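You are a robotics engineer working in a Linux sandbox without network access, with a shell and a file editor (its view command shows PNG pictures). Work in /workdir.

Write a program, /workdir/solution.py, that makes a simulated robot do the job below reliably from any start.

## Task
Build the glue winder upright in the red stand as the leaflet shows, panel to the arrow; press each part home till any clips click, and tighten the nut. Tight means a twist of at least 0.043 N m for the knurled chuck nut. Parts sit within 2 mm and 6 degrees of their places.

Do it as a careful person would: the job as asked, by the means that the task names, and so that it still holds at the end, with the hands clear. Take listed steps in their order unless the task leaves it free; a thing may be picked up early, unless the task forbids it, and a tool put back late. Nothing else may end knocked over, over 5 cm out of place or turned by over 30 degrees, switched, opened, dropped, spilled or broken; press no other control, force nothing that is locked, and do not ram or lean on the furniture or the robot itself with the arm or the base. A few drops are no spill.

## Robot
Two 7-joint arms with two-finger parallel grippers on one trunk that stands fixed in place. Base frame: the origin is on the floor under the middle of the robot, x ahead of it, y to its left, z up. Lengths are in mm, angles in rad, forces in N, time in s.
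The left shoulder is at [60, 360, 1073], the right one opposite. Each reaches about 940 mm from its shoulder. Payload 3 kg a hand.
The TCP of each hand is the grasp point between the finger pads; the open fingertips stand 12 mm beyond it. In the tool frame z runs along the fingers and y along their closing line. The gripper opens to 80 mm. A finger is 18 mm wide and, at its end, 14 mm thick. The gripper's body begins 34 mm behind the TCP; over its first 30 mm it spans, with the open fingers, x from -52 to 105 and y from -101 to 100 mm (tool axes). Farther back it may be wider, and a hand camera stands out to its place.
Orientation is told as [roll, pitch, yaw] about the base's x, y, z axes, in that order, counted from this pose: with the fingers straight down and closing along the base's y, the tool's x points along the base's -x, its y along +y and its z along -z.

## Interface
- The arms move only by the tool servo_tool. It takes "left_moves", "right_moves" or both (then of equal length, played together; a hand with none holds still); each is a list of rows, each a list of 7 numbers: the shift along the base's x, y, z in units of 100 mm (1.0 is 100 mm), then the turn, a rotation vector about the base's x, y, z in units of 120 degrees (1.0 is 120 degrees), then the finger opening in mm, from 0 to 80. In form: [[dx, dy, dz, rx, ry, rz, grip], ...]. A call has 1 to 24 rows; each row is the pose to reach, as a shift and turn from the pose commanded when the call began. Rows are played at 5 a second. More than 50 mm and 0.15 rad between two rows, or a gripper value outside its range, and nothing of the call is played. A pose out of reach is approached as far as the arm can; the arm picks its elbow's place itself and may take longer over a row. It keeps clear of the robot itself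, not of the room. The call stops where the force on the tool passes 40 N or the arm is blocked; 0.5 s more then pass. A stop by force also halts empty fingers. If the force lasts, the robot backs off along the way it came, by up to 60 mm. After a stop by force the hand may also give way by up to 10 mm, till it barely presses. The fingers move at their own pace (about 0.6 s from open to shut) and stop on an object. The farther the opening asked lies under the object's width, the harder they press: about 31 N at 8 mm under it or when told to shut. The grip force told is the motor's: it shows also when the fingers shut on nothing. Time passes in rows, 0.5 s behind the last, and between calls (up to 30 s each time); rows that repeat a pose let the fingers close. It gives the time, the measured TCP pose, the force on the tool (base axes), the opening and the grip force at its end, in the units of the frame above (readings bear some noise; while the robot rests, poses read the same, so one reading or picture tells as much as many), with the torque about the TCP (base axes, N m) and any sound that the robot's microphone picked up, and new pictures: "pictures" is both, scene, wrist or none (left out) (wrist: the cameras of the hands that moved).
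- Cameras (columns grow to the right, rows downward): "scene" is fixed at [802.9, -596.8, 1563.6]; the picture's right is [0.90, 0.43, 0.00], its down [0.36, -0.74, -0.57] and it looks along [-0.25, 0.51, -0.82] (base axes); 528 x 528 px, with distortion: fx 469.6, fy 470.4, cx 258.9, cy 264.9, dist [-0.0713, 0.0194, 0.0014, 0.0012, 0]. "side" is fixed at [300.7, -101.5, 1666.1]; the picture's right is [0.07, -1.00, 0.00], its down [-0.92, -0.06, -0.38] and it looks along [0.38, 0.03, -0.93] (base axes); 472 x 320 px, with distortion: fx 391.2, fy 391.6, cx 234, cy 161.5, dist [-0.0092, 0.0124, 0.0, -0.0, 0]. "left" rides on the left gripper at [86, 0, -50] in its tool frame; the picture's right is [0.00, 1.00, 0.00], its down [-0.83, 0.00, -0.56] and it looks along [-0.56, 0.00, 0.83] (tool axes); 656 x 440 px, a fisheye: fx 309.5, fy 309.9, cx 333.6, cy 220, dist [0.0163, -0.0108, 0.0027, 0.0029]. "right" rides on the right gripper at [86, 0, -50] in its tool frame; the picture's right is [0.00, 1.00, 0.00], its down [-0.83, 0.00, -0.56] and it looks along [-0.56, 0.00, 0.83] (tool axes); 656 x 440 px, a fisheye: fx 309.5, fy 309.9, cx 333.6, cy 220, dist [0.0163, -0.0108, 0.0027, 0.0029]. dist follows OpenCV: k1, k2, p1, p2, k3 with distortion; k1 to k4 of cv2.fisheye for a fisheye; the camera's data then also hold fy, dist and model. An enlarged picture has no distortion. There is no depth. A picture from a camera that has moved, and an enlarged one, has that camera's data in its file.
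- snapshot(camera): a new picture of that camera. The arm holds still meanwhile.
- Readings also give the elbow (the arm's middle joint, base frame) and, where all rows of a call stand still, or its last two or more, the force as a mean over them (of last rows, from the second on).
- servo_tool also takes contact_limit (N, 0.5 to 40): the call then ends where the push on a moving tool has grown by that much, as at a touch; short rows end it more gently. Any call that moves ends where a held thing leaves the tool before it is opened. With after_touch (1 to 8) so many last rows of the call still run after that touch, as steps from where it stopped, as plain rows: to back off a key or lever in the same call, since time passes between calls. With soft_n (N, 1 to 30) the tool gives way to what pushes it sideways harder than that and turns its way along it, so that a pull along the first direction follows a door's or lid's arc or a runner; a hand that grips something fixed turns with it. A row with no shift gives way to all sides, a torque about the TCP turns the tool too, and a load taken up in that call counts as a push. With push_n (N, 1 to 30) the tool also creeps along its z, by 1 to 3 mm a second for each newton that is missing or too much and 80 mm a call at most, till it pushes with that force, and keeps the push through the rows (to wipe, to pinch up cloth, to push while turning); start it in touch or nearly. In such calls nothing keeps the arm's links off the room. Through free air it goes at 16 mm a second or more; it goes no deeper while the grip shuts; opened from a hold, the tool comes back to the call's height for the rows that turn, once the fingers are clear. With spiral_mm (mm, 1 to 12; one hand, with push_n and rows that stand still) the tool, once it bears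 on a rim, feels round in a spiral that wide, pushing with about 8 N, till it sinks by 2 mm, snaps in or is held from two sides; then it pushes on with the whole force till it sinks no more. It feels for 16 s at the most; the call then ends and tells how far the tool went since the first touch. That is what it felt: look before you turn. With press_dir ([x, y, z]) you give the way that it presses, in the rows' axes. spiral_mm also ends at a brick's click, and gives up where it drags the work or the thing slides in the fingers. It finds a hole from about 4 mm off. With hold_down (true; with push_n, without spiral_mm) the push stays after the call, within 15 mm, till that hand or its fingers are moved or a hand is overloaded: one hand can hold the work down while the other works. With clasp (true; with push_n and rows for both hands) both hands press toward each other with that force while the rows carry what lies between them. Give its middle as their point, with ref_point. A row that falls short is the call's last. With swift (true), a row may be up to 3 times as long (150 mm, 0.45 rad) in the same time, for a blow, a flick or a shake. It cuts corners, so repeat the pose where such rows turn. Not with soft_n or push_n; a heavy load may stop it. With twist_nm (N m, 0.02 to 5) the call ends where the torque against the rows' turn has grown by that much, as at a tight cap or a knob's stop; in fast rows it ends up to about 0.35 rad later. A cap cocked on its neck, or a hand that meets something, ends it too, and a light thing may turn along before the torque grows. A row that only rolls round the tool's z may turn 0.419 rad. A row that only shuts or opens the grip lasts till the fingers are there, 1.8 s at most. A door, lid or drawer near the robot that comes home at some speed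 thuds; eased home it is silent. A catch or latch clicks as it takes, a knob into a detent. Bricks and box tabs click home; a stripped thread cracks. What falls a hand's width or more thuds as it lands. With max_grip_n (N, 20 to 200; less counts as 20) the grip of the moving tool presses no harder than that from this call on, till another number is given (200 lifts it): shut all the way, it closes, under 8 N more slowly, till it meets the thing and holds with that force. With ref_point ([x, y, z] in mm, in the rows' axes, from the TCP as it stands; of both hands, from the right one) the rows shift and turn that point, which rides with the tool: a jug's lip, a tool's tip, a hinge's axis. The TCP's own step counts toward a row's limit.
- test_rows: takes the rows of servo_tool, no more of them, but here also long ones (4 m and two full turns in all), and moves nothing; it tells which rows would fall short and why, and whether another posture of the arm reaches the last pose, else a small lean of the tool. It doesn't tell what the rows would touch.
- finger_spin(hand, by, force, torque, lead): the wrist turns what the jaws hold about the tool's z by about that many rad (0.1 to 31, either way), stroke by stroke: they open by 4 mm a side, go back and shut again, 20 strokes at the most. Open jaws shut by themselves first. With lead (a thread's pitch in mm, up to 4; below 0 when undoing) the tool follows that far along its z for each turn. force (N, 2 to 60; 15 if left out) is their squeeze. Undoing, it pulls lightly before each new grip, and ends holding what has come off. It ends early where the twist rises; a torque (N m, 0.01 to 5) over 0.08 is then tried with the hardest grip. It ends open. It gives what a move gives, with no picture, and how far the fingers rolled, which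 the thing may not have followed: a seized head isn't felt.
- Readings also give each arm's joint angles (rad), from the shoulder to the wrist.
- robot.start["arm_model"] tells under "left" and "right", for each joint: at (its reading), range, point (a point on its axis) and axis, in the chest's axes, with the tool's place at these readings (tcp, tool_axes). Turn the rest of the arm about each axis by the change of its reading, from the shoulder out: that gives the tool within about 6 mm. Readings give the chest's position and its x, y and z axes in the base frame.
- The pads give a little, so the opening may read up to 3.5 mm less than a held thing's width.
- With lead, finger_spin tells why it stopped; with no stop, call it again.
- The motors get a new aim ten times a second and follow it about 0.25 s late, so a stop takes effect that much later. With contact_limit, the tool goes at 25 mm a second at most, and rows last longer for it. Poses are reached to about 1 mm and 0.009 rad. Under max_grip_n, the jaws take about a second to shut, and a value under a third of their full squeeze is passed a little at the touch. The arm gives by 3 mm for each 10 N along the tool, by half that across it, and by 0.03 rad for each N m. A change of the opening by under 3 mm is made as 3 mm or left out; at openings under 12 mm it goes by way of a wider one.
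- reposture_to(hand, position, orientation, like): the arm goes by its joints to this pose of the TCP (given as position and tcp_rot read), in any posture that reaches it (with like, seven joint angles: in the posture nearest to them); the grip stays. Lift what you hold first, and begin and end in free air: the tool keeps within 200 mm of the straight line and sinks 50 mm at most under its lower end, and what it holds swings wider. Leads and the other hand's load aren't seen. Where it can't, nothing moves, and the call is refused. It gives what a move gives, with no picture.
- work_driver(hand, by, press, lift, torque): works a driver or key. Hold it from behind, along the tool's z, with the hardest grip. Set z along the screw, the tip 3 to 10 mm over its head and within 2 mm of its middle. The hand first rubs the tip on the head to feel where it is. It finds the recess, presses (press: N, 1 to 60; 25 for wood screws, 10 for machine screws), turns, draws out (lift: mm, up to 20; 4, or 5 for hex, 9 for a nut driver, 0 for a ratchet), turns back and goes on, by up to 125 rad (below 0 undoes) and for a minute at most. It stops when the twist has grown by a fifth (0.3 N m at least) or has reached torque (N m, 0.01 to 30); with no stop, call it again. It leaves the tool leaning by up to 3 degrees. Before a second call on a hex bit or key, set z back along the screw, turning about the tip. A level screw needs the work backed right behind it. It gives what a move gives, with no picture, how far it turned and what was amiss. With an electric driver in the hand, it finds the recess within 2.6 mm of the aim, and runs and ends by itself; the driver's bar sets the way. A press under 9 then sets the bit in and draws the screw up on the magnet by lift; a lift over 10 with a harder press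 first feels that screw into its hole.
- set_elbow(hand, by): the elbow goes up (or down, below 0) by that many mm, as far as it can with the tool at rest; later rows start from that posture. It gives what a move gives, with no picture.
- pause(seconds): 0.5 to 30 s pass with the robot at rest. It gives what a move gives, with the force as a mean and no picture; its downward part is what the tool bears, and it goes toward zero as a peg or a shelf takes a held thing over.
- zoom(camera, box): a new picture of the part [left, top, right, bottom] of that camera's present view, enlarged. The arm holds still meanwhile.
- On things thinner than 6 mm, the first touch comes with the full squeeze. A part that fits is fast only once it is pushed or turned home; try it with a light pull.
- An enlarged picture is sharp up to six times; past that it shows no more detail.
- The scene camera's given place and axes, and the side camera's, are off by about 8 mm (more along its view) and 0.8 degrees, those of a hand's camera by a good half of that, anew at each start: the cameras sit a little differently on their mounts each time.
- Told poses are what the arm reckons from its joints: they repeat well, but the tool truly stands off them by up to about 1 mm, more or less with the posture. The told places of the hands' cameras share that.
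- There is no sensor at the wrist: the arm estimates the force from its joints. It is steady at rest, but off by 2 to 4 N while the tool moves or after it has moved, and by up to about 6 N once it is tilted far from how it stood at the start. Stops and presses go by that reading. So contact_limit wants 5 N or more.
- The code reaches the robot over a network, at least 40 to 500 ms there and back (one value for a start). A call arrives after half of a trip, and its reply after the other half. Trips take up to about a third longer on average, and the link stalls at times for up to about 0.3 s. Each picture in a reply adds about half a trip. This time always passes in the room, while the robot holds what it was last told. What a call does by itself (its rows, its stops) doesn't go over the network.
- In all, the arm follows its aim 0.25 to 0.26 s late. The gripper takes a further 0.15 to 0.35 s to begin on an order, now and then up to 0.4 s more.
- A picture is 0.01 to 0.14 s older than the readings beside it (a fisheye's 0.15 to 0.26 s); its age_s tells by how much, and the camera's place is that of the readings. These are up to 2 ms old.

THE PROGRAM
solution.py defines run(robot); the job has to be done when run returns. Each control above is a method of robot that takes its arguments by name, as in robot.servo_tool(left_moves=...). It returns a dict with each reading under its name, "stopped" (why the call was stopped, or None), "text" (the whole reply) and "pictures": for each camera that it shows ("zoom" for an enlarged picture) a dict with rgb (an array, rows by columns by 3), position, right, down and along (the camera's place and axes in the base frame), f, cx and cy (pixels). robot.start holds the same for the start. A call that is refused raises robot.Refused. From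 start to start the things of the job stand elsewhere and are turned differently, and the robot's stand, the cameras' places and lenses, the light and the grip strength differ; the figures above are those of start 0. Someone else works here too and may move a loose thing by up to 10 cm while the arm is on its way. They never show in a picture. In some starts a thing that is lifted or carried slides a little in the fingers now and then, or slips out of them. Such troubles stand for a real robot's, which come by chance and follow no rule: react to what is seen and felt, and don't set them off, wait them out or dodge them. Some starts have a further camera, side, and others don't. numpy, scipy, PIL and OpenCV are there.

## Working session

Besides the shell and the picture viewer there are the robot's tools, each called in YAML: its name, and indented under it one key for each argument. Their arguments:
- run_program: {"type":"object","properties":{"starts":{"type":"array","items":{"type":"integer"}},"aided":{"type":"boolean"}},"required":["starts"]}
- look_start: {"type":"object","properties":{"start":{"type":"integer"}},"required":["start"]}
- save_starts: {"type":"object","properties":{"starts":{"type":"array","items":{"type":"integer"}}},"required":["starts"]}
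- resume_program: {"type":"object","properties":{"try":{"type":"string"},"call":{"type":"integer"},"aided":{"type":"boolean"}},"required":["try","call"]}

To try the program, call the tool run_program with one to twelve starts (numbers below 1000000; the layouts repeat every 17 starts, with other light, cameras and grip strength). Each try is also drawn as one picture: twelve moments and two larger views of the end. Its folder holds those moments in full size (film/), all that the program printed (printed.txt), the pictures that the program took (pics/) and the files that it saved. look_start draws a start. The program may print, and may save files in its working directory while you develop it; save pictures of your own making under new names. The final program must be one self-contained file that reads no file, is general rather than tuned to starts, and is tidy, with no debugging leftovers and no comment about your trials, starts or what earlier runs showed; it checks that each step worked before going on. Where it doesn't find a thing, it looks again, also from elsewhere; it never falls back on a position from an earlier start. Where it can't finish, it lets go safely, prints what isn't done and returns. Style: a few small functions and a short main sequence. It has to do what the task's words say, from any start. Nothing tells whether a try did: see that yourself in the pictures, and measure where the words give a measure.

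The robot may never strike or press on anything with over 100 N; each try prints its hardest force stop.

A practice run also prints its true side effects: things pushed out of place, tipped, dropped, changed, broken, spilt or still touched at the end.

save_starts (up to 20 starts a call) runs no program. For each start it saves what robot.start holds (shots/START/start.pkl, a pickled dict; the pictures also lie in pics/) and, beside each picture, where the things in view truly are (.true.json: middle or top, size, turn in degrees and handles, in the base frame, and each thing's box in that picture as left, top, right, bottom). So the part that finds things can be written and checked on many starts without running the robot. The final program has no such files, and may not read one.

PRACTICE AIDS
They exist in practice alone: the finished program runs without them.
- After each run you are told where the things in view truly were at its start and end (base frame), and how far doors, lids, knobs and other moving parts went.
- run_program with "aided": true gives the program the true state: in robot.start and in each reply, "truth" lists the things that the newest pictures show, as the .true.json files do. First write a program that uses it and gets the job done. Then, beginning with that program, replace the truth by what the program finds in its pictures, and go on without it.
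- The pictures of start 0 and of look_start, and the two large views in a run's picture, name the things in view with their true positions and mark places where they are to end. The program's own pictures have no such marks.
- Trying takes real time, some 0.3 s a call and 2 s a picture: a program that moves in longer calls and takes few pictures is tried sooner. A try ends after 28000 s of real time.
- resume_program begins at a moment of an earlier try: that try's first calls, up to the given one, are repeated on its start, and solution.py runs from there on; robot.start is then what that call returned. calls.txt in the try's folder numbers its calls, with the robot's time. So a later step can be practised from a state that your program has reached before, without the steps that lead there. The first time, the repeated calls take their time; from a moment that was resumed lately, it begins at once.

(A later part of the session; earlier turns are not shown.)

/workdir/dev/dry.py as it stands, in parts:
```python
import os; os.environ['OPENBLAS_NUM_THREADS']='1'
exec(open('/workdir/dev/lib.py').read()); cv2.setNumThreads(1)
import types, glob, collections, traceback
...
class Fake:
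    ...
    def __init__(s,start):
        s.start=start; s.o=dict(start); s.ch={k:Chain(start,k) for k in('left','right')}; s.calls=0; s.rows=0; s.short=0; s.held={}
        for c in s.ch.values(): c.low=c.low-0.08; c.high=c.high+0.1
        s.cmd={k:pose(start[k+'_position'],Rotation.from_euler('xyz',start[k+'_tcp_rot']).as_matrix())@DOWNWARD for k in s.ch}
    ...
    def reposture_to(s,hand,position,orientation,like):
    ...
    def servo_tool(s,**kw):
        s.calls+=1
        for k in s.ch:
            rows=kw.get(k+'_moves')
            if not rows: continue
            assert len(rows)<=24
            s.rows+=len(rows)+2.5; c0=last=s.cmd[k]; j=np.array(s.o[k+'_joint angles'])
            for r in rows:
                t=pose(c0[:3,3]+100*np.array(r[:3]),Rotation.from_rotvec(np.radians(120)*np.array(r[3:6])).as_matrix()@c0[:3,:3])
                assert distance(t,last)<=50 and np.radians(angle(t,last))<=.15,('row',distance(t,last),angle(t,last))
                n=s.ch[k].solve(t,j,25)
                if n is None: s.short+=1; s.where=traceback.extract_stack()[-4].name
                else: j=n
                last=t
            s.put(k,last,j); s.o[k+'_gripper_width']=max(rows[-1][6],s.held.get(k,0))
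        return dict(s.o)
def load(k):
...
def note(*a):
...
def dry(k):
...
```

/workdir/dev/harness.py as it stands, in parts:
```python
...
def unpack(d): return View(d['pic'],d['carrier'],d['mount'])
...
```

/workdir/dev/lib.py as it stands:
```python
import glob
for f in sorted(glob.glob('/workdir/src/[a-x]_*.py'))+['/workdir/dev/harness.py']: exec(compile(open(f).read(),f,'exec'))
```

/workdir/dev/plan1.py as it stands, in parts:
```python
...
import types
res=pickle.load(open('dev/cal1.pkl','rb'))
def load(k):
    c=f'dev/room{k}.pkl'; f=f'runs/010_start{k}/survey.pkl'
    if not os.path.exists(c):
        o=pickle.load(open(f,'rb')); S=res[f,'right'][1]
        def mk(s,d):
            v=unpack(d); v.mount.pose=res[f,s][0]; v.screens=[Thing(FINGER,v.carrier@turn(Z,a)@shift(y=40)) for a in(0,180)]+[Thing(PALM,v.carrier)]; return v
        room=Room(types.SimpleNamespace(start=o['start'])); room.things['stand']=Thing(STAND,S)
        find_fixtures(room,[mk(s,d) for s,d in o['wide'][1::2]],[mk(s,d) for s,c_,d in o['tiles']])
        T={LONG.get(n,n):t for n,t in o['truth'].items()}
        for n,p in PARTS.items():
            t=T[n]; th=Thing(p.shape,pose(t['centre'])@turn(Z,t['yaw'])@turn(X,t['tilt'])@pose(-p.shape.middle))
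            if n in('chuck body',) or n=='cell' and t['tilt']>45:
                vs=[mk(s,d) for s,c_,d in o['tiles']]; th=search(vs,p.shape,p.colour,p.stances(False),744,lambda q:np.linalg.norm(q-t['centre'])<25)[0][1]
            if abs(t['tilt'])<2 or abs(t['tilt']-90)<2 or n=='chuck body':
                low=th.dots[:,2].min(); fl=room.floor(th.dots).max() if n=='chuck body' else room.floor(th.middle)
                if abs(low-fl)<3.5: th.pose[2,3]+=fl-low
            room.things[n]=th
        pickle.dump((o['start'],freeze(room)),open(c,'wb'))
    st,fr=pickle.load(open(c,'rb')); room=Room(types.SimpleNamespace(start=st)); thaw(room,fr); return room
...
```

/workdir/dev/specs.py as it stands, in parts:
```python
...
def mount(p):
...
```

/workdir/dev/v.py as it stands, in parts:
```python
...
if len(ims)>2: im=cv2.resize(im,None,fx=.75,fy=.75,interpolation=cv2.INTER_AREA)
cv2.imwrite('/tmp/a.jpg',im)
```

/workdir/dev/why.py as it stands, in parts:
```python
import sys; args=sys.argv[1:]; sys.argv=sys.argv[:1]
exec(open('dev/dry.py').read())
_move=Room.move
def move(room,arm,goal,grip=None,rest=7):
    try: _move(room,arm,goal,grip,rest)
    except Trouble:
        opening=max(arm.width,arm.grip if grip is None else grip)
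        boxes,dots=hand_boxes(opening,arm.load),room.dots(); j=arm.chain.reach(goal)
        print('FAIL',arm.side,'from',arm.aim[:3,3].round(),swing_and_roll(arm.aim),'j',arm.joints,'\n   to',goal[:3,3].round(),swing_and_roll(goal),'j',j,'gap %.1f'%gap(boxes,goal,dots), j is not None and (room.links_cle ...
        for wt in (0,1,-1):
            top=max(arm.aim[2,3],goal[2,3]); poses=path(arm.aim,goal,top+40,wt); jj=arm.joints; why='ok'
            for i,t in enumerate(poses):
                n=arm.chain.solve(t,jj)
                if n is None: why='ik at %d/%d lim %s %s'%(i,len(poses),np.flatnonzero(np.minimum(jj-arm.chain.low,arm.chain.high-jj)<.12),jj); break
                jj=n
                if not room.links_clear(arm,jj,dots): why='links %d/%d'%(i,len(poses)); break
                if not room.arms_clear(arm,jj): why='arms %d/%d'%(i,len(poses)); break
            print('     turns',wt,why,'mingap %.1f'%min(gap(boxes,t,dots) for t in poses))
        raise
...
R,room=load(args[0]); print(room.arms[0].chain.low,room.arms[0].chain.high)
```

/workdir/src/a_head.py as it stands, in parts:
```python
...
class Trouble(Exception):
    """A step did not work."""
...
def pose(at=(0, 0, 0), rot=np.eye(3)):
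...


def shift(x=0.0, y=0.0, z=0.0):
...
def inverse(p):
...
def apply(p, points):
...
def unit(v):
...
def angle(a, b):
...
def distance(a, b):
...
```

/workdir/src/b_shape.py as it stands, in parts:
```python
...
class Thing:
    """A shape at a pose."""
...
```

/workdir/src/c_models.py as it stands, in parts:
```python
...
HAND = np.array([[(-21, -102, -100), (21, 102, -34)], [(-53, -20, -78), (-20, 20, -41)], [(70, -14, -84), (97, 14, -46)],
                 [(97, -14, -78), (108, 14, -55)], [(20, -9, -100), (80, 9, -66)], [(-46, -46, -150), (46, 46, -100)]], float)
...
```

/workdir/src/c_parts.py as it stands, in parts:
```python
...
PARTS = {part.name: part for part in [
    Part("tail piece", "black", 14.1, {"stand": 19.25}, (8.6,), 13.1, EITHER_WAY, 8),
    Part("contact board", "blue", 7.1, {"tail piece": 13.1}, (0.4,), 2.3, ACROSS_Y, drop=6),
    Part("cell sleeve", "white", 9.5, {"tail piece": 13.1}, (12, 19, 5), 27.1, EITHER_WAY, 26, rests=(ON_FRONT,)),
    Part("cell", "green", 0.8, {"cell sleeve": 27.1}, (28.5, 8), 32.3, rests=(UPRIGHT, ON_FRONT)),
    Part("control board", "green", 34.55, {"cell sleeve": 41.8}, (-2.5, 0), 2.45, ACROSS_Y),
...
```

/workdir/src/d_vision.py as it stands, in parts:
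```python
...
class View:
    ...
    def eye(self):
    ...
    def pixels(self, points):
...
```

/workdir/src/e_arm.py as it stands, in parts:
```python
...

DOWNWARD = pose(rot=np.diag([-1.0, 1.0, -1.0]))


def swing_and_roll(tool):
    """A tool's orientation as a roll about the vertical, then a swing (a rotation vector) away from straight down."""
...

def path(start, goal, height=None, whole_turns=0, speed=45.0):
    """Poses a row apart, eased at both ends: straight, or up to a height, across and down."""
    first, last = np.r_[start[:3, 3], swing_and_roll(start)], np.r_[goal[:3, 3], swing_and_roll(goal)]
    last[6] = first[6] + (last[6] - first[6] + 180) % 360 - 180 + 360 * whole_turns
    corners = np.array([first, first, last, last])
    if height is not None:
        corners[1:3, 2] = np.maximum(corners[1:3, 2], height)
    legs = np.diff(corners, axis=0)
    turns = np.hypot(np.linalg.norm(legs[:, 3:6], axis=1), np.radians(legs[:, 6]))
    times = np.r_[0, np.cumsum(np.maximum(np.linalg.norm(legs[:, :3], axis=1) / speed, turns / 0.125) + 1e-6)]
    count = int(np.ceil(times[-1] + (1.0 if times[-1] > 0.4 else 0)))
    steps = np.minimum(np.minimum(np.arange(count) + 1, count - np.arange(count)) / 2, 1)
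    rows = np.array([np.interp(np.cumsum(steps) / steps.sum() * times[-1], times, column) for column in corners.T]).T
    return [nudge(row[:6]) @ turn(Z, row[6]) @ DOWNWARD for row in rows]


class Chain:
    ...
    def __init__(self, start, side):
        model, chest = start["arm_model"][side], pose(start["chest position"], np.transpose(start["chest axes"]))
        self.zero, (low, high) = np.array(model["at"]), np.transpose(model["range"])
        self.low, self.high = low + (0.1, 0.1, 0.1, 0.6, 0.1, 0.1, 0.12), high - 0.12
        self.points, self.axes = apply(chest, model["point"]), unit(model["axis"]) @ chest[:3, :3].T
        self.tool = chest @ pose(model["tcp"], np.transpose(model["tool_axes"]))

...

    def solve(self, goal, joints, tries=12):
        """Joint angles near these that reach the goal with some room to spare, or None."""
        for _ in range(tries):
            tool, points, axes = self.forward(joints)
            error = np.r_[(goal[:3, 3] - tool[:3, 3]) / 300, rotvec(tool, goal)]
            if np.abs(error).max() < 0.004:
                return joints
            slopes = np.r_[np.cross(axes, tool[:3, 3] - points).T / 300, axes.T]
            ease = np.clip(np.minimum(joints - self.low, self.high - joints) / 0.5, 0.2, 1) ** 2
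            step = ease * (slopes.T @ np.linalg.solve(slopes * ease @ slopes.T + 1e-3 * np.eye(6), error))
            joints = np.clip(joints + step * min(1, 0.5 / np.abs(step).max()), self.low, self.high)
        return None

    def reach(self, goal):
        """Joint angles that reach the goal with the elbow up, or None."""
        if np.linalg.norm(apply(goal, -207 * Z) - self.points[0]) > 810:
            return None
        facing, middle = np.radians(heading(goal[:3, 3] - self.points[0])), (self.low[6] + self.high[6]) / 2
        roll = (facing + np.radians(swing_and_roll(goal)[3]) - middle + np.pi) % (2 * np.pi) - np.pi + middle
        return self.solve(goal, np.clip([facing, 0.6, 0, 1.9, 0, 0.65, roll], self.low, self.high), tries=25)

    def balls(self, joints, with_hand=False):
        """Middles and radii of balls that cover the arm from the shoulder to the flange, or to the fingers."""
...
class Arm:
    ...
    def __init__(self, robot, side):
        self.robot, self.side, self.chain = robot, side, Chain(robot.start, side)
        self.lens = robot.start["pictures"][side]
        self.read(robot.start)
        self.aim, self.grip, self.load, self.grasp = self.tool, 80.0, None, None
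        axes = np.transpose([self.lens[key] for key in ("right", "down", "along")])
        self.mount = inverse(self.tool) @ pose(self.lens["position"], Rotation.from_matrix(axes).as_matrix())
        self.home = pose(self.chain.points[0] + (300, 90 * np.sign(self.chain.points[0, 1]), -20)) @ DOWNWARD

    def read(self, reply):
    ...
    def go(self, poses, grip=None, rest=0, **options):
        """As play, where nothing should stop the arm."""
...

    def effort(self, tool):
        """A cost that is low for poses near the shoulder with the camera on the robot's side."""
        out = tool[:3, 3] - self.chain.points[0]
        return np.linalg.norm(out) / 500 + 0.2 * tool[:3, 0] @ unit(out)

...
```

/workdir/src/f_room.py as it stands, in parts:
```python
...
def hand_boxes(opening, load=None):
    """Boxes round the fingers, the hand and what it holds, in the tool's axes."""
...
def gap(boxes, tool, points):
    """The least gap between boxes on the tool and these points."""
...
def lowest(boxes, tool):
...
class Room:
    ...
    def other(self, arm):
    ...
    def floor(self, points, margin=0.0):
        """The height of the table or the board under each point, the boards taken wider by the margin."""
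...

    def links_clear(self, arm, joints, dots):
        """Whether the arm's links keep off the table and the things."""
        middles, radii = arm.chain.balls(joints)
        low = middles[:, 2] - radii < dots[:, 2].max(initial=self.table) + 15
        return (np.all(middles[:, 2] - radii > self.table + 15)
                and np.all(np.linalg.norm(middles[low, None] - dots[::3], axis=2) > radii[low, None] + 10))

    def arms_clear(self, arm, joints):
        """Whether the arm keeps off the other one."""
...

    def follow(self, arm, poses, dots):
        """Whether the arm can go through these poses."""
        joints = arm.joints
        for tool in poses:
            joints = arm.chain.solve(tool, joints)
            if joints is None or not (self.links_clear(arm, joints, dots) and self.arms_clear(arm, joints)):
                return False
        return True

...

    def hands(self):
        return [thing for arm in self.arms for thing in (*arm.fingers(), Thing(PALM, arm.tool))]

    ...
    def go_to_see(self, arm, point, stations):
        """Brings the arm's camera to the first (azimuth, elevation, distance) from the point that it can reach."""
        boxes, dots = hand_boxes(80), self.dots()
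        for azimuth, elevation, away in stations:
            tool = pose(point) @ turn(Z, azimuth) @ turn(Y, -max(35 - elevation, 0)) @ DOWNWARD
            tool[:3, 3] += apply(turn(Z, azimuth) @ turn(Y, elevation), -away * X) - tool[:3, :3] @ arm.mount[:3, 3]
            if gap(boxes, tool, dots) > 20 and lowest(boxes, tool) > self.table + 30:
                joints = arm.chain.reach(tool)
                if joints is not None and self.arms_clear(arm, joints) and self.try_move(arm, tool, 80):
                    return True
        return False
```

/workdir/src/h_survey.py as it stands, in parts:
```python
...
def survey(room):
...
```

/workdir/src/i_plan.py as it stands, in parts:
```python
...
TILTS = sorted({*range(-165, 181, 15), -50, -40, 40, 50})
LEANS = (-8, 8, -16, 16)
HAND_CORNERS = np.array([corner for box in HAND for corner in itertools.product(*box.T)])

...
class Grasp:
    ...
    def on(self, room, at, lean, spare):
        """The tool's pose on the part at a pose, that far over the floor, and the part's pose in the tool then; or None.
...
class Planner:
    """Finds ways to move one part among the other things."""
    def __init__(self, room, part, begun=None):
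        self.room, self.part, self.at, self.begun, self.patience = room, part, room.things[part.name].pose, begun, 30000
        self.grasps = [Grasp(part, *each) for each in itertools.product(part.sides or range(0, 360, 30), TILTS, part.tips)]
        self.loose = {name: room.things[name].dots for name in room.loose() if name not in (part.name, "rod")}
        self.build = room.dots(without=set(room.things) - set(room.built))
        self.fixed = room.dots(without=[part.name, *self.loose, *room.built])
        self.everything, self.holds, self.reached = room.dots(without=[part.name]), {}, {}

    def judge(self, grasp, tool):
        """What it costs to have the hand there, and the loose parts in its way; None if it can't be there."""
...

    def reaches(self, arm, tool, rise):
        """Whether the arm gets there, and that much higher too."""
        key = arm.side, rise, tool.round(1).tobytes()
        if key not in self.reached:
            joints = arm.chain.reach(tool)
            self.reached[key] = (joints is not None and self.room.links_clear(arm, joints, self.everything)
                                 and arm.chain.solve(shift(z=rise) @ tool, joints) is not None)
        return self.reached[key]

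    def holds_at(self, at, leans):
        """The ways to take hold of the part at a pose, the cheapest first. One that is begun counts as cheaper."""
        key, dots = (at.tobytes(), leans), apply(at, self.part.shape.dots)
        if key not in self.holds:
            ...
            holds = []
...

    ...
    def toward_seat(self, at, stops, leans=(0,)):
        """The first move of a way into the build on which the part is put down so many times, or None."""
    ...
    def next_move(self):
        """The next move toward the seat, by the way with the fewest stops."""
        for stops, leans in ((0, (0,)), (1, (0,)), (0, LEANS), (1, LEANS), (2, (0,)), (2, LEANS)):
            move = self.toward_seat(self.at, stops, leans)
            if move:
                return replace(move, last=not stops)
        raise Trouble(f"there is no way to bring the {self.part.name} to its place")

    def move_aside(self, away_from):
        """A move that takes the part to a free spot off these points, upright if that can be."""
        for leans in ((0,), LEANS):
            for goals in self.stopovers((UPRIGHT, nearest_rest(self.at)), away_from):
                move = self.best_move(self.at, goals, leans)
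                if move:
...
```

```bash
cd /workdir; python3 - <<'E'
p='src/e_arm.py'; s=open(p).read()
s=s.replace('''def path(start, goal, height=None, whole_turns=0, speed=45.0):
    """Poses a row apart, eased at both ends: straight, or up to a height, across and down."""''','''def path(start, goal, rises=(0, 0), whole_turns=0, speed=45.0):
    """Poses a row apart, eased at both ends: up by the first rise, straight across and down by the second."""''')
s=s.replace('''    if height is not None:
        corners[1:3, 2] = np.maximum(corners[1:3, 2], height)
''','''    corners[1:3, 2] += rises
''')
s=s.replace('''            step = ease * (slopes.T @ np.linalg.solve(slopes * ease @ slopes.T + 1e-3 * np.eye(6), error))
''','''            upward = np.eye(7)[2] * np.clip(-0.1 * joints[2], -0.03, 0.03) * (np.abs(error).max() > 0.03)
            step = upward + ease * (slopes.T @ np.linalg.solve(slopes * ease @ slopes.T + 1e-3 * np.eye(6), error - slopes @ upward))
''')
s=s.replace("        self.home = pose(self.chain.points[0] + (300, 90 * np.sign(self.chain.points[0, 1]), -20)) @ DOWNWARD\n","        self.home = self.high_up(pose(self.chain.points[0] * (2, 1.06, 1)) @ DOWNWARD)\n")
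s=s.replace('''    def effort(self, tool):''','''    def refold(self, tool, joints):
        """Goes by the joints to a pose in free air, in about this posture."""
        rot = Rotation.from_matrix((tool @ inverse(DOWNWARD))[:3, :3]).as_euler("xyz")
        self.read(self.robot.reposture_to(hand=self.side, position=tool[:3, 3].tolist(), orientation=rot.tolist(), like=joints.tolist()))
        self.aim = tool if distance(tool, self.tool) < 3 else self.tool

    def high_up(self, tool):
        """The pose with the same orientation and bearing in which the wrist stands high over the table."""
        shoulder = self.chain.points[0]
        wrist = shoulder + 400 * unit((apply(tool, -207 * Z) - shoulder) * (1, 1, 0)) + 230 * Z
        return pose(wrist + 207 * tool[:3, 2], tool[:3, :3])

    def effort(self, tool):''')
open(p,'w').write(s)

p='src/f_room.py'; s=open(p).read()
old=s[s.index("    def follow("):s.index("    def hands(")]
new='''    def follow(self, arm, joints, poses, dots):
        """The joint angles at the end of these poses, or None if the arm can't go through them."""
        for tool in poses:
            joints = arm.chain.solve(tool, joints)
            if joints is None or not (self.links_clear(arm, joints, dots) and self.arms_clear(arm, joints)):
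                return None
        return joints

    def route(self, arm, start, joints, goal, opening):
        """The lowest clear way to the goal and the joint angles there, or None."""
        def room_at(tool):
            return min(gap(boxes, tool, dots), lowest(boxes, tool) - self.table - 4)

        boxes, dots, climb = hand_boxes(opening, arm.load), self.dots(), (goal - start)[2, 3]
        wanted = min(12, room_at(start) - 0.5, room_at(goal) - 0.5)
        roll = (swing_and_roll(goal)[3] - swing_and_roll(start)[3] + 180) % 360 - 180
        ways = [(0, 0), (25, 25), *[np.maximum((climb, -climb), 0) + more for more in (0, 30, 70, 120, 180)],
                *itertools.product((0, 50, 110), repeat=2)]
        for whole_turns in (0, -int(np.sign(roll))):
            clear = (path(start, goal, rises, whole_turns) for rises in ways
                     if all(room_at(tool) >= wanted for tool in path(start, goal, rises, whole_turns, speed=12)))
            for poses in itertools.islice(clear, 3):
                end = self.follow(arm, joints, poses, dots)
                if end is not None:
                    return poses, end
        return None

    def try_move(self, arm, goal, grip=None, rest=7):
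        """Moves the arm to the goal if there is a clear way, and tells whether there was one."""
        if distance(arm.aim, goal) < 3 and angle(arm.aim, goal) < 1 and grip in (None, arm.grip):
            return True
        way = self.route(arm, arm.aim, arm.joints, goal, max(arm.width, arm.grip if grip is None else grip))
        if way:
            arm.go(way[0], grip, rest)
        return bool(way)

    def refold_for(self, arm, goal):
        """Lifts the hand high and there folds the arm as the goal needs it. Tells whether that could be done."""
        joints = arm.chain.reach(goal)
        way = joints is not None and self.route(arm, goal, joints, arm.high_up(goal), arm.width)
        if not (way and self.try_move(arm, arm.high_up(arm.aim), rest=0)):
            return False
        note('  refold',arm.side,arm.joints,way[1])
        arm.refold(arm.high_up(goal), way[1])
        return True

    def move(self, arm, goal, grip=None, rest=7):
        """Moves the arm to the goal, if need be with the other arm out of the way and in another posture."""
        if self.try_move(arm, goal, grip, rest):
            return
        self.park(self.other(arm))
        if not (self.try_move(arm, goal, grip, rest) or self.refold_for(arm, goal) and self.try_move(arm, goal, grip, rest)):
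            raise Trouble(f"the {arm.side} arm finds no clear way")

    def park(self, arm):
        if not self.try_move(arm, arm.home, rest=0):
            self.refold_for(arm, arm.home)

'''
s=s.replace(old,new)
open(p,'w').write(s)
p='dev/why.py'; s=open(p).read()
s=s.replace("path(arm.aim,goal,top+40,wt)","path(arm.aim,goal,(30,30),wt)")
open(p,'w').write(s)
E
cat > dev/dryall.sh <<'E'
cd /workdir; S=${1:-dry}; (timeout 560 python3 dev/$S.py 0 36 37 18 19 20 21 22 > /tmp/d1.txt 2>&1 &  timeout 560 python3 dev/$S.py 23 24 25 26 29 31 33 > /tmp/d2.txt 2>&1; wait); cat /tmp/d1.txt /tmp/d2.txt | cut -c1-260 | sed 's/  */ /g'
E
bash dev/dryall.sh why
```

```text
FAIL right from [ 508. -162. 783.] [-0.08 -0.52 0. -8.42] j [ 1.25 0.71 -0.62 2.13 2.77 -0.1 -1.81] 
 to [471. 35. 789.] [ -0.91 -0.52 0. 120. ] j [ 2.01 1.53 -1.19 1.73 0.45 1.18 -1.34] gap 32.0 (np.True_, np.True_)
 turns 0 ik at 6/22 lim [4 5] [ 1.33 0.79 -0.59 1.93 2.73 -0.44 -2.26] mingap 15.8
 turns 1 ik at 17/71 lim [5 6] [ 1.27 0.75 -0.5 1.96 2.55 -0.44 -3.52] mingap 14.5
 turns -1 ik at 10/36 lim [4 5] [ 1.33 0.81 -0.59 1.91 2.74 -0.46 -0.67] mingap 14.8
0 L0 cele:r90/60>up cell:r270/90>lay cell:r270/60 mott:l0/-15 chuy:r90/-90>lay chuy:r90/-60 nutt:r0/40 (8s) | calls 228 sim 484 short 0 rep 0 cpu 39
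 !! cell sleeve: the right arm finds no clear way fetch/put_down/move/move
 !! housing: there is no way to bring the housing to its place fetch/take/next_move
FAIL right from [585. -60. 900.] [ -0.27 -1.01 0. -14.57] j [ 1.74 1.26 -1.28 1.78 -2.74 -0.34 -2.11] 
 to [ 579. -122. 836.] [ 0.17 -0.22 0. -145.2 ] j [ 0.09 0.43 0.29 2.32 -0.24 0.14 -3.18] gap 18.1 (np.True_, np.True_)
 turns 0 ik at 16/22 lim [4 5] [ 0.95 0.63 -0.61 1.76 -2.69 -0.47 -1.03] mingap 15.8
 turns 1 ik at 10/36 lim [4] [ 1.58 0.91 -1.15 1.82 -2.76 -0.33 -3.4 ] mingap 8.2
 turns -1 ik at 41/72 lim [5 6] [ 1.35 0.77 -1.08 1.88 -2.24 -0.45 1.85] mingap 7.4
36 L2 cele:l90/60 geax:r90/15 houg:r270/-90>lay houg:l270/-60 chuy:r90/-60 (13s) nutt:r330/40 (14s) | calls 236 sim 536 short 0 rep 0 cpu 57
 !! collet: the right arm finds no clear way fetch/take/measure/move/move
37 L3 houg:l90/60 chuy:r90/-60 nutt:r210/40 | calls 218 sim 479 short 0 rep 0 cpu 28
 !! cell sleeve: there is no way to bring the cell sleeve to its place fetch/take/next_move
FAIL left from [593. -63. 825.] [ -0. 0. 0. -44.93] j [ 0.32 0.77 0.41 1.66 -0.39 0.79 0.12] 
 to [474. 78. 811.] [ 0. -0. 0. -45.] j [ 0.38 0.37 0.2 2.38 -0.18 0.4 -0.06] gap 42.9 (np.True_, np.False_)
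 turns 0 arms 1/7 mingap 28.6
 turns 1 arms 2/53 mingap 30.4
 turns -1 arms 23/53 mingap 30.5
FAIL right from [376. 6. 786.] [ 0.09 -0.52 0. 10. ] j [ 1.91 0.82 -1.08 2.47 -1.08 -0.32 2.06] 
 to [378. 3. 786.] [ 0.45 -0.26 0. 60. ] j [-0.03 0.62 0.67 2.29 -2.51 0.15 1.9 ] gap 13.4 (np.True_, np.True_)
 turns 0 ik at 9/11 lim [5] [ 1.09 0.44 -0.38 2.64 -0.57 -0.48 0.4 ] mingap 13.4
 turns 1 ik at 40/60 lim [5] [ 1.55 0.55 -0.83 2.59 -0.79 -0.48 -3.28] mingap 13.4
 turns -1 ik at 19/46 lim [5 6] [ 0.68 0.47 0.44 2.52 1.07 -0.48 1.96] mingap 13.4
18 L1 colt:r150/0>up chuy:r270/90>lay cele:l270/-45 (8s) houg:r90/90>lay houg:l270/-50 nutt:r150/40 (11s) | calls 236 sim 524 short 0 rep 0 cpu 55
 !! control board: the left arm finds no clear way fetch/take/measure/move/move
 !! chuck body: the right arm finds no clear way fetch/take/measure/move/move
19 L2 cele:l90/60 geax:r90/15 houg:r270/-90>lay houg:l270/-60 chuy:r90/-50 colt:r270/-30 nutt:r240/40 (13s) | calls 246 sim 555 short 0 rep 0 cpu 41
20 L3 houg:l90/60>up cele:l270/-45 chuy:r90/-60 nutt:r210/40 | calls 241 sim 537 short 0 rep 0 cpu 28
21 L4 cele:l270/-50 chuy:r90/-50 rodd:r90/-15 nutt:r270/40 (9s) | calls 212 sim 474 short 0 rep 0 cpu 34
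 !! housing: there is no way to bring the housing to its place fetch/take/next_move
FAIL left from [384. 227. 778.] [ 0.71 0.16 -0. -76.88] j [ 0.83 0.39 -0.23 2.48 -0.5 0.9 -0.32] 
 to [620. 111. 890.] [ 0.27 -1.01 0. 15.07] j [ 1.43 0.92 -0.71 2.09 1.41 -0.45 -0.17] gap 8.0 (np.True_, np.True_)
 turns 0 ik at 15/19 lim [6] [ 0.85 0.28 -0.35 2.29 -1.59 0.58 1.95] mingap 8.0
 turns 1 ik at 28/67 lim [6] [ 2.1 1.25 -1.31 2.46 0.99 0.75 1.96] mingap 8.0
 turns -1 ik at 37/42 lim [6] [ 0.6 0.29 -0.09 2.26 -1.75 0.65 -3.5 ] mingap 8.0
22 L5 cele:r270/-45 houg:l270/-60 chuy:l90/-60 nutt:l60/0>up nutt:l60/40 (34s) | calls 234 sim 525 short 0 rep 2 cpu 65
 !! chuck body: the left arm finds no clear way hold_over/move/move
[-2.76 -1.63 -2.76 0.7 -2.76 -0.48 -3.53] [2.74 1.61 2.74 2.92 2.74 3. 1.96]
23 L6 nutt:l180/0>up cele:r270/-45 houg:l90/60 chuy:r90/-60 rodd:l30/-15 nutt:l300/40 (14s) | calls 243 sim 535 short 0 rep 1 cpu 47
24 L7 cell:r180/0>up cele:r270/-45 houg:l90/105>lay houg:r90/60>up (15s) chuy:l270/105>lay chuy:r90/-45 colt:r330/-15 nutt:r180/40 (12s) | calls 278 sim 616 short 0 rep 0 cpu 58
25 L8 cele:r90/135>lay cele:l90/60 geax:r0/30 houg:r270/-90>lay houg:r270/-50 chuy:r90/-50 nutt:r210/40 (10s) | calls 259 sim 590 short 1 try_move rep 1 cpu 49
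26 L9 cele:l90/60 houg:l270/-105>lay houg:l90/60 chuy:r270/60 nutt:r150/40 (13s) | calls 229 sim 520 short 0 rep 0 cpu 43
 !! collet: there is no way to bring the collet to its place fetch/take/next_move
29 L12 cele:r90/60 houg:r270/-60>up (24s) colt:l270/-15 nutt:r240/40 | calls 228 sim 508 short 0 rep 0 cpu 52
 !! chuck body: there is no way to bring the chuck body to its place fetch/take/next_move
FAIL right from [ 386. -330. 805.] [ 0. -0. 0. -107.] j [ 0.53 0.09 -0.37 2.93 0.25 0.14 1.78] 
 to [ 576. -315. 856.] [ 0. -0. 0. 59.94] j [-0.34 0.31 0.41 2.33 -0.25 0.53 -0.78] gap 7.8 (np.True_, np.True_)
 turns 0 ik at 0/26 lim [3] [ 0.53 0.09 -0.37 2.93 0.25 0.14 1.78] mingap 7.8
 turns 1 ik at 0/76 lim [3] [ 0.53 0.09 -0.37 2.93 0.25 0.14 1.78] mingap 7.8
 turns -1 ik at 0/30 lim [3] [ 0.53 0.09 -0.37 2.93 0.25 0.14 1.78] mingap 7.8
31 L14 cele:l90/60>up mott:r90/-15 geax:r180/30 houg:r270/-90>lay houg:r270/-60 chuy:r270/90>lay chuy:l90/-60 nutt:r30/40 | calls 268 sim 611 short 0 rep 0 cpu 40
 !! cell: the right arm finds no clear way hold_over/move/move
FAIL right from [ 554. -495. 789.] [ 0. -0.52 0. -0. ] j [-1.11 0.79 0.93 2.47 0.77 -0.53 -1.29] 
 to [ 580. -364. 959.] [ 0. 1.05 -0. -0.21] j [-0. 0.76 -0. 1.3 -0. 2.13 -0. ] gap 8.6 (np.True_, np.True_)
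 turns 0 ik at 3/15 lim [5] [-0.8 0.61 0.75 2.01 2.34 -0.48 -2.67] mingap 8.6
 turns 1 ik at 8/55 lim [5] [-0.89 0.63 0.85 2.07 2.16 -0.48 -3.32] mingap 7.5
 turns -1 ik at 9/55 lim [5] [-0.78 0.6 0.71 1.99 2.4 -0.48 -1.79] mingap 8.6
33 L16 cele:r90/90>lay cele:r90/60 houg:r90/90>lay houg:r90/60 chuy:r90/-90>lay chuy:r90/-50 nutt:r330/40 | calls 266 sim 583 short 0 rep 0 cpu 42
 !! housing: the right arm finds no clear way hold_over/move/move
[-2.76 -1.63 -2.76 0.7 -2.76 -0.48 -3.53] [2.74 1.61 2.74 2.92 2.74 3. 1.96]
```

```bash
cd /workdir; python3 - <<'E'
p='src/e_arm.py'; s=open(p).read()
s=s.replace('''        self.zero, (low, high) = np.array(model["at"]), np.transpose(model["range"])
        self.low, self.high = low + (0.1, 0.1, 0.1, 0.6, 0.1, 0.1, 0.12), high - 0.12
''','''        self.zero, (low, high) = np.array(model["at"]), np.transpose(model["range"])
        self.low, self.high = low + (0.04, 0.04, 0.04, 0.5, 0.04, 0.04, 0.04), high - 0.04
''')
s=s.replace('''    def solve(self, goal, joints, tries=12):
        """Joint angles near these that reach the goal with some room to spare, or None."""
''','''    def solve(self, goal, joints, spare=0.0, tries=14):
        """Joint angles near these that reach the goal with that much to spare, or None."""
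        low, high = self.low + spare, self.high - spare
''')
s=s.replace("np.minimum(joints - self.low, self.high - joints) / 0.5","np.minimum(joints - low, high - joints) / 0.5").replace("np.abs(step).max()), self.low, self.high)","np.abs(step).max()), low, high)")
s=s.replace('''    def reach(self, goal):''','''    def reach(self, goal, spare=SPARE_AT_LEAST):''')
s=s.replace("self.low, self.high), tries=25)","self.low + spare, self.high - spare), spare, 25)")
s=s.replace("DOWNWARD = pose(rot=np.diag([-1.0, 1.0, -1.0]))\n","""DOWNWARD = pose(rot=np.diag([-1.0, 1.0, -1.0]))
SPARE_AT_LEAST, SPARE_AT_EASE = np.full(7, 0.08), np.array([0.5, 0.2, 1.2, 0.17, 1.0, 0.55, 0.2])  # rad, off the joints' ends
""")
open(p,'w').write(s)

p='src/f_room.py'; s=open(p).read()
old=s[s.index("    def links_clear("):s.index("    def route(")]
new='''    def links_leeway(self, arm, joints, dots):
        """How much more room than needed the arm's links have from the table and the things."""
        middles, radii = arm.chain.balls(joints)
        low = middles[:, 2] - radii < dots[:, 2].max(initial=self.table) + 15
        gaps = np.linalg.norm(middles[low, None] - dots[::3], axis=2) - radii[low, None]
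        return min(np.min(middles[:, 2] - radii) - self.table - 15, gaps.min(initial=100) - 10)

    def arms_leeway(self, arm, joints):
        """How much more room than needed the arm has from the other one."""
        other = self.other(arm)
        (mine, my_radii), (theirs, their_radii) = arm.chain.balls(joints, True), other.chain.balls(other.joints, True)
        return np.min(np.linalg.norm(mine[:, None] - theirs, axis=2) - my_radii[:, None] - their_radii) - 20

    def follow(self, arm, joints, poses, dots):
        """The joint angles at the end of these poses, or None if the arm can't go through them."""
        def leeway():
            return np.array([self.links_leeway(arm, joints, dots), self.arms_leeway(arm, joints)])

        wanted = np.minimum(leeway() - 3, -6)
        for tool in poses:
            joints = arm.chain.solve(tool, joints)
            if joints is None or np.any(leeway() < wanted):
                return None
        return joints

'''
s=s.replace(old,new)
old=s[s.index("    def refold_for("):s.index("    def move(")]
new='''    def refold_for(self, arm, goal):
        """Lifts the hand high and there folds the arm as the goal needs it. Tells whether that could be done."""
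        postures = (arm.chain.reach(goal, spare) for spare in (SPARE_AT_EASE, SPARE_AT_LEAST))
        ways = (self.route(arm, goal, joints, arm.high_up(goal), arm.width) for joints in postures if joints is not None)
        way = next(filter(None, ways), None)
        if not way:
            return False
        if not self.try_move(arm, arm.high_up(arm.aim), rest=0):
            self.park(self.other(arm), refold=False)
            arm.go(path(arm.aim, arm.high_up(arm.aim), (60, 0), speed=20))
        note('  refold',arm.side,arm.joints,way[1])
        arm.refold(arm.high_up(goal), way[1])
        return True

'''
s=s.replace(old,new)
s=s.replace('''    def park(self, arm):
        if not self.try_move(arm, arm.home, rest=0):''','''    def park(self, arm, refold=True):
        if not self.try_move(arm, arm.home, rest=0) and refold:''')
s=s.replace("if joints is not None and self.arms_clear(arm, joints) and","if joints is not None and self.arms_leeway(arm, joints) > 0 and")
open(p,'w').write(s)

p='src/i_plan.py'; s=open(p).read()
old=s[s.index("    def reaches("):s.index("    def holds_at(")]
new='''    def reaches(self, arm, tool, rise):
        """Whether the arm gets there, and that much higher too."""
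        key = arm.side, rise, self.spare.sum(), tool.round(1).tobytes()
        if key not in self.reached:
            joints = arm.chain.reach(tool, self.spare)
            self.reached[key] = (joints is not None and self.room.links_leeway(arm, joints, self.everything) > 0
                                 and arm.chain.solve(shift(z=rise) @ tool, joints, SPARE_AT_LEAST / 2) is not None)
        return self.reached[key]

'''
s=s.replace(old,new)
s=s.replace('''        for stops, leans in ((0, (0,)), (1, (0,)), (0, LEANS), (1, LEANS), (2, (0,)), (2, LEANS)):
            move = self.toward_seat(self.at, stops, leans)
            if move:
                return replace(move, last=not stops)
''','''        for stops, leans, self.spare in [(stops, leans, spare) for counts in ((0, 1), (2,)) for leans, spare in EFFORTS
                                         for stops in counts]:
            move = self.toward_seat(self.at, stops, leans)
            if move:
                return replace(move, last=not stops)
''')
s=s.replace("        for leans in ((0,), LEANS):\n","        for leans, self.spare in EFFORTS:\n")
s=s.replace("LEANS = (-8, 8, -16, 16)\n","EFFORTS = list(itertools.product(((0,), (-8, 8, -16, 16)), (SPARE_AT_EASE, SPARE_AT_LEAST)))  # the hand's leans, the arm's spare\n")
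s=s.replace("self.everything, self.holds, self.reached = room.dots(without=[part.name]), {}, {}","self.everything, self.holds, self.reached, self.spare = room.dots(without=[part.name]), {}, {}, SPARE_AT_EASE")
open(p,'w').write(s)
p='dev/why.py'; s=open(p).read()
s=s.replace("room.links_clear(arm,j,dots),room.arms_clear(arm,j)","int(room.links_leeway(arm,j,dots)),int(room.arms_leeway(arm,j))").replace("not room.links_clear(arm,jj,dots)","room.links_leeway(arm,jj,dots)<-6").replace("not room.arms_clear(arm,jj)","room.arms_leeway(arm,jj)<-6")
open(p,'w').write(s)
p='dev/dry.py'; s=open(p).read()
s=s.replace("c.low=c.low-0.08; c.high=c.high+0.1","c.low=c.low-0.02; c.high=c.high+0.02").replace("solve(t,j,25)","solve(t,j,0,25)")
open(p,'w').write(s)
E
bash dev/dryall.sh why
```

```text
0 L0 cele:l90/60 cell:l270/60 mott:l0/-15 chuy:r90/-90>lay chuy:r90/-60 nutt:r0/40 | calls 230 sim 499 short 0 rep 0 cpu 31
 !! housing: there is no way to bring the housing to its place fetch/take/next_move
36 L2 cele:l90/60 geax:r90/15 houg:r270/-90>lay houg:l270/-60 chuy:r90/-60 colt:r210/15 (13s) nutt:r330/40 (12s) | calls 254 sim 574 short 6 refold_for rep 1 cpu 49
37 L3 houg:l90/60 chuy:r90/-60 nutt:r210/40 | calls 218 sim 478 short 0 rep 0 cpu 24
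 !! cell sleeve: there is no way to bring the cell sleeve to its place fetch/take/next_move
18 L1 colt:r150/0>up chuy:r270/90>lay cele:l270/-45 houg:r90/90>lay houg:l90/60 chuy:l90/-45 nutt:r150/40 (11s) | calls 269 sim 589 short 0 rep 1 cpu 44
19 L2 cele:l90/60 geax:r90/15 houg:r270/-90>lay houg:l270/-60 chuy:r90/-60 colt:r300/-30 nutt:r240/40 (13s) | calls 244 sim 554 short 0 rep 0 cpu 42
20 L3 houg:l90/60>up cele:l270/-45 chuy:r90/-60 nutt:r210/40 | calls 241 sim 538 short 0 rep 0 cpu 33
21 L4 cele:l270/-50 chuy:r90/-50 rodd:r90/-15 nutt:r270/40 (10s) | calls 213 sim 474 short 0 rep 0 cpu 38
 !! housing: there is no way to bring the housing to its place fetch/take/next_move
22 L5 cele:l270/-45 houg:l270/-60 chuy:l90/-60 nutt:l60/0>up nutt:l60/40 (40s) | calls 242 sim 540 short 0 rep 1 cpu 66
[-2.82 -1.69 -2.82 0.6 -2.82 -0.54 -3.61] [2.82 1.69 2.82 3. 2.82 3.08 2.04]
23 L6 cele:l270/-90>lay cele:l90/60 houg:l90/60 chuy:r90/-60 rodd:l30/-15 nutt:l90/40 | calls 243 sim 534 short 0 rep 0 cpu 34
24 L7 cell:r180/0>up cele:r90/60>up (9s) houg:r90/105>lay houg:l90/60>up (12s) chuy:l270/105>lay chuy:r90/-45 colt:r330/-15 (12s) nutt:r180/40 (10s) | calls 297 sim 667 short 4 refold_for rep 1 cpu 63
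25 L8 cele:r90/135>lay cele:l90/60 geax:r0/30 houg:r270/-90>lay houg:r270/-50 chuy:r90/-50 (11s) nutt:r210/40 (10s) | calls 260 sim 593 short 9 refold_for rep 1 cpu 51
26 L9 cele:l90/60 houg:l270/-105>lay houg:l90/60 chuy:r270/60 nutt:r150/40 (14s) | calls 228 sim 517 short 0 rep 0 cpu 41
 !! collet: there is no way to bring the collet to its place fetch/take/next_move
29 L12 cele:l270/-50 houg:r270/-60>up (35s) colt:l270/-15 nutt:r240/40 | calls 227 sim 504 short 0 rep 1 cpu 69
 !! chuck body: there is no way to bring the chuck body to its place fetch/take/next_move
31 L14 motr:r180/0>up cele:l270/-45 mott:r90/-15 geax:r180/30 houg:r270/-90>lay houg:r270/-60 nutt:r30/40 | calls 250 sim 565 short 0 rep 0 cpu 35
 !! chuck body: there is no way to bring the chuck body to its place fetch/take/next_move
33 L16 cele:r90/90>lay cele:r90/60 houg:r90/90>lay houg:r270/-60 chuy:r90/-90>lay chuy:r90/-50 nutt:r330/40 (8s) | calls 281 sim 624 short 0 rep 0 cpu 45
[-2.82 -1.69 -2.82 0.6 -2.82 -0.54 -3.61] [2.82 1.69 2.82 3. 2.82 3.08 2.04]
```

```bash
cd /workdir; cat > dev/why2.py <<'E'
import sys; args=sys.argv[1:]; sys.argv=sys.argv[:1]
exec(open('dev/dry.py').read())
for a in args:
    k,n=a.split(':'); n=[x for x in PARTS if x.startswith(n)][0]; R,room=load(k); part=PARTS[n]
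    for m,p in PARTS.items():
        if m==n: break
        room.things[m]=Thing(p.shape,room.things[p.base].pose@shift(z=p.seat)); room.built.append(m)
    pl=Planner(room,part); at=pl.at; th=room.things[n]; S=room.things['stand'].pose
    print('==',k,n,'mid',th.middle,'in stand',apply(inverse(S),th.middle),'axis',at[:3,2],'x',at[:3,0],'low %.1f'%np.min(th.dots[:,2]-room.floor(th.dots,-2)))
    seen=collections.defaultdict(list)
    for g in pl.grasps:
        r=g.on(room,at,0,0.7+min(0,np.min(th.dots[:,2]-room.floor(th.dots,-2))))
        tool=at@g.pose
        if abs(tool[2,1])>.35 or tool[2,2]>-.4: continue
        tag='%d/%d/%g'%(g.side,g.tilt,g.reach)
        if not r: seen['notfirm'].append(tag); continue
        tool=r[0]; c=apply(tool,HAND_CORNERS)
        if gap(HAND,tool,th.dots)<=4: w='self'
        elif np.min(c[:,2]-room.floor(c,15))<4: w='headroom'
        elif not pl.judge(g,tool): w='hit '+','.join(m for m,t in room.things.items() if m!=n and m not in pl.loose and (gap(HAND,tool,t.dots)<6 or gap(g.boxes,tool,t.dots)<.4))
        else:
            pl.spare=SPARE_AT_LEAST; w='OK '+','.join(a.side for a in room.arms if pl.reaches(a,tool,50))+str(pl.judge(g,tool)[1])
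        seen[w].append(tag)
    for w,t in seen.items(): print('  ',w,len(t),' '.join(t[:9]))
E
timeout 500 python3 dev/why2.py 0:hous 37:cell\ s 21:hous 26:coll 29:chuck 31:chuck
```

```text
== 0 housing mid [763.33 -17.59 754.57] in stand [ 37.74 101.72  15.02] axis [-0.38  0.93 -0.03] x [-0.93 -0.38 -0.01] low -0.5
   headroom 9 90/30/64 90/40/64 90/45/64 90/50/64 90/150/10 270/-150/10 270/-135/10 270/-40/64 270/-30/64
   self 26 90/30/40 90/30/10 90/40/40 90/40/10 90/45/40 90/45/10 90/50/40 90/50/10 90/120/64
   hit leaflet 6 90/60/64 90/75/64 270/-75/64 270/-60/64 270/-50/64 270/-45/64
   hit leaflet,cell sleeve,motor mount,control board,cell 2 90/60/40 270/-60/40
   hit leaflet,cell sleeve,motor mount,control board,gearbox,cell,bearing,motor 5 90/60/10 90/75/10 90/90/40 90/105/64 90/105/40
   hit leaflet,cell sleeve,motor mount,control board,gearbox,cell,motor 2 90/75/40 90/90/64
   hit leaflet,cell sleeve,rod,motor mount,control board,gearbox,cell,bearing,motor 7 90/90/10 90/120/40 270/-105/64 270/-105/40 270/-90/40 270/-90/10 270/-75/10
   hit cell sleeve,rod,motor mount,control board,gearbox,cell,motor 2 90/105/10 270/-105/10
   hit rod,motor mount,control board 2 90/120/10 270/-120/10
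   hit leaflet,right board,rod 1 90/135/10
   hit leaflet,right board,cell sleeve,rod,motor mount,control board,gearbox,cell,bearing,motor 2 270/-120/64 270/-120/40
   hit leaflet,cell sleeve,rod,motor mount,control board,gearbox,cell,motor 2 270/-90/64 270/-75/40
== 37 cell sleeve mid [852.32  36.72 753.81] in stand [162.2  203.57  13.9 ] axis [-0.66  0.75  0.02] x [-0.75 -0.66  0.07] low 2.7
   headroom 26 90/30/12 90/30/19 90/30/5 90/40/12 90/40/19 90/40/5 90/45/12 90/45/19 90/45/5
   hit leaflet 24 90/60/12 90/60/19 90/60/5 90/75/12 90/75/19 90/75/5 90/90/12 90/90/19 90/90/5
   hit leaflet,next kit 12 90/120/12 90/120/5 90/135/12 90/135/5 270/-120/12 270/-120/5 270/-105/12 270/-105/19 270/-105/5
   notfirm 4 90/120/19 90/135/19 270/-135/19 270/-120/19
== 21 housing mid [ 830.   -217.    753.13] in stand [275.71 -41.51  12.56] axis [-0.78 -0.63  0.  ] x [ 0.63 -0.78  0.  ] low 0.0
   headroom 9 90/30/64 90/40/64 90/45/64 90/50/64 90/150/10 270/-150/10 270/-135/10 270/-40/64 270/-30/64
   self 26 90/30/40 90/30/10 90/40/40 90/40/10 90/45/40 90/45/10 90/50/40 90/50/10 90/120/64
   hit next kit 31 90/60/64 90/60/40 90/60/10 90/75/64 90/75/40 90/75/10 90/90/64 90/90/40 90/90/10
== 26 collet mid [ 767.   -239.    747.02] in stand [ 296.24 -101.57    6.18] axis [0. 0. 1.] x [ 0.34 -0.94  0.  ] low 0.0
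   notfirm 24 0/-60/10.2 0/60/10.2 30/-60/10.2 30/60/10.2 60/-60/10.2 60/60/10.2 90/-60/10.2 90/60/10.2 120/-60/10.2
   headroom 36 0/-50/10.2 0/-45/10.2 0/-40/10.2 30/-50/10.2 30/-45/10.2 30/-40/10.2 60/-50/10.2 60/-45/10.2 60/-40/10.2
   hit next kit 95 0/-30/10.2 0/-15/10.2 0/0/10.2 0/15/10.2 0/30/10.2 0/40/10.2 0/45/10.2 0/50/10.2 30/-15/10.2
   hit next kit,right board 1 30/-30/10.2
== 29 chuck body mid [ 722.02 -154.7   751.06] in stand [138.79  47.24  10.78] axis [ 0.89 -0.41 -0.2 ] x [0.43 0.9  0.08] low 0.0
   headroom 2 90/40/0.8 270/-40/0.8
   notfirm 16 90/45/0.8 90/50/0.8 90/60/0.8 90/75/0.8 90/120/0.8 90/135/0.8 90/150/0.8 90/165/0.8 270/-165/0.8
   hit rod 4 90/90/0.8 90/105/0.8 270/-105/0.8 270/-90/0.8
== 31 chuck body mid [ 581.78 -384.32  753.08] in stand [69.56  5.75 11.27] axis [-0.35  0.93 -0.14] x [-0.93 -0.36 -0.02] low 2.1
   headroom 8 90/40/0.8 90/45/0.8 90/50/0.8 90/60/0.8 90/150/0.8 270/-150/0.8 270/-45/0.8 270/-40/0.8
   hit cell sleeve,cell,control board,motor mount,motor,gearbox,bearing,housing,nose piece 4 90/75/0.8 90/90/0.8 270/-90/0.8 270/-75/0.8
   hit motor mount,motor,gearbox,bearing,housing,nose piece 1 90/105/0.8
   notfirm 4 90/120/0.8 90/135/0.8 270/-135/0.8 270/-120/0.8
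   hit motor mount,housing 1 270/-105/0.8
   hit stand,tail piece,contact board,cell sleeve,cell,control board,motor mount,motor,gearbox,bearing,housing,nose piece 1 270/-60/0.8
   hit stand,bolts,tail piece,contact board,cell sleeve,cell,control board,motor mount,motor,gearbox,bearing,housing,nose piece 1 270/-50/0.8
```

```bash
cd /workdir; ls runs/010_start21 runs/010_start21/pics | head -30; cat dev/rect.py | head -20; python3 -c "
import pickle
o=pickle.load(open('runs/010_start21/survey.pkl','rb')); print(o.keys(), len(o['wide']), len(o['tiles']))"
```

```text
runs/010_start21:
calls.txt
film
film.png
pics
printed.txt
solution.py
survey.pkl

runs/010_start21/pics:
000_left.json
000_left.png
000_right.json
000_right.png
000_scene.json
000_scene.png
000_side.json
000_side.png
001_zoom.json
001_zoom.png
002_zoom.json
002_zoom.png
003_zoom.json
003_zoom.png
004_zoom.json
004_zoom.png
009_zoom.json
009_zoom.png
013_zoom.json
013_zoom.png
exec(open('/workdir/dev/fitdims.py').read()); exec(open('/workdir/dev/specs.py').read())
views,P,dims,delta=pickle.load(open('dev/fit2.pkl','rb'))
def rect(v,Pn,fn,W,H,ppm=6):
    a,b=np.meshgrid(np.arange(W*ppm)/ppm-W/2,H/2-np.arange(H*ppm)/ppm); pts=fn(a.ravel(),b.ravel())
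    u=proj(v['z'],v['Tn'],apply(Pn,pts)).astype(np.float32).reshape(*a.shape,2)
    im=cv2.remap(v['z']['rgb'],u[...,0],u[...,1],cv2.INTER_CUBIC)
    for k in range(0,W*ppm,10*ppm): im[:6,k]=255; im[-6:,k]=255; im[k,:6]=255
    return im
ims=[]
st=[v for v in views if v['n']=='stand']; st.sort(key=lambda v:v['Tn'][2,2])
ims.append(rect(st[0],P['stand'],lambda a,b:np.c_[a,b,0*a+13.2],120,120,5))
hs=[v for v in views if v['n']=='housing']; print(len(hs)); print(P['housing'],P['stand'])
sg=np.sign(P['housing'][2,1])
for v in hs[:5]: ims.append(rect(v,P['housing'],lambda a,b:np.c_[a,0*a+sg*12.88,b+45],100,100,6))
sheet(ims,'pics/m.png',3,600)
for v in views:
    v.pop('im',None); v.pop('hide',None)
pickle.dump((views,P,dims,delta),open('dev/fit3.pkl','wb'))
dict_keys(['fingers', 'stand', 'tiles', 'close', 'S', 'key', 'joints', 'truth', 'wide', 'start']) 4 12
```

```bash
cd /workdir; cat > dev/kit.py <<'E'
exec(open('/workdir/dev/lib.py').read())
res=pickle.load(open('dev/cal1.pkl','rb')); ims=[]
for k in (21,26,18,24,29,31):
    f=f'runs/010_start{k}/survey.pkl'; o=pickle.load(open(f,'rb')); S=res[f,'right'][1]
    a,b=np.meshgrid(np.arange(200,600,2/3),np.arange(250,-250,-2/3)); pts=apply(S,np.c_[a.ravel(),b.ravel(),0*a.ravel()]); best=None
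    out=np.zeros((*a.shape,3),np.uint8)
    for s,d in [w for w in o['wide'] if w[0]=='right']+[(s,d) for s,c,d in o['tiles'][-3:]]:
        v=unpack(d); v.mount.pose=res[f,s][0]; u=v.pixels(pts).astype(np.float32).reshape(*a.shape,2)
        im=cv2.remap(v.rgb,u[...,0],u[...,1],cv2.INTER_LINEAR); m=im.sum(2)>0; out[m]=im[m]
    for x in range(200,600,50): out[:8,int((x-200)*1.5)]=255; cv2.putText(out,str(x),(int((x-200)*1.5)+2,20),0,.4,(255,255,0))
    for y in range(-200,250,50): out[int((250-y)*1.5),:8]=255; cv2.putText(out,str(y),(8,int((250-y)*1.5)),0,.4,(255,255,0))
    cv2.putText(out,str(k),(550,740),0,.7,(255,255,0)); ims.append(out)
cv2.imwrite('/tmp/a.jpg',cv2.resize(np.vstack([np.hstack(ims[:3]),np.hstack(ims[3:])]),None,fx=.85,fy=.85,interpolation=cv2.INTER_AREA)[...,::-1])
E
timeout 200 python3 dev/kit.py
```

```text
(no output)
```

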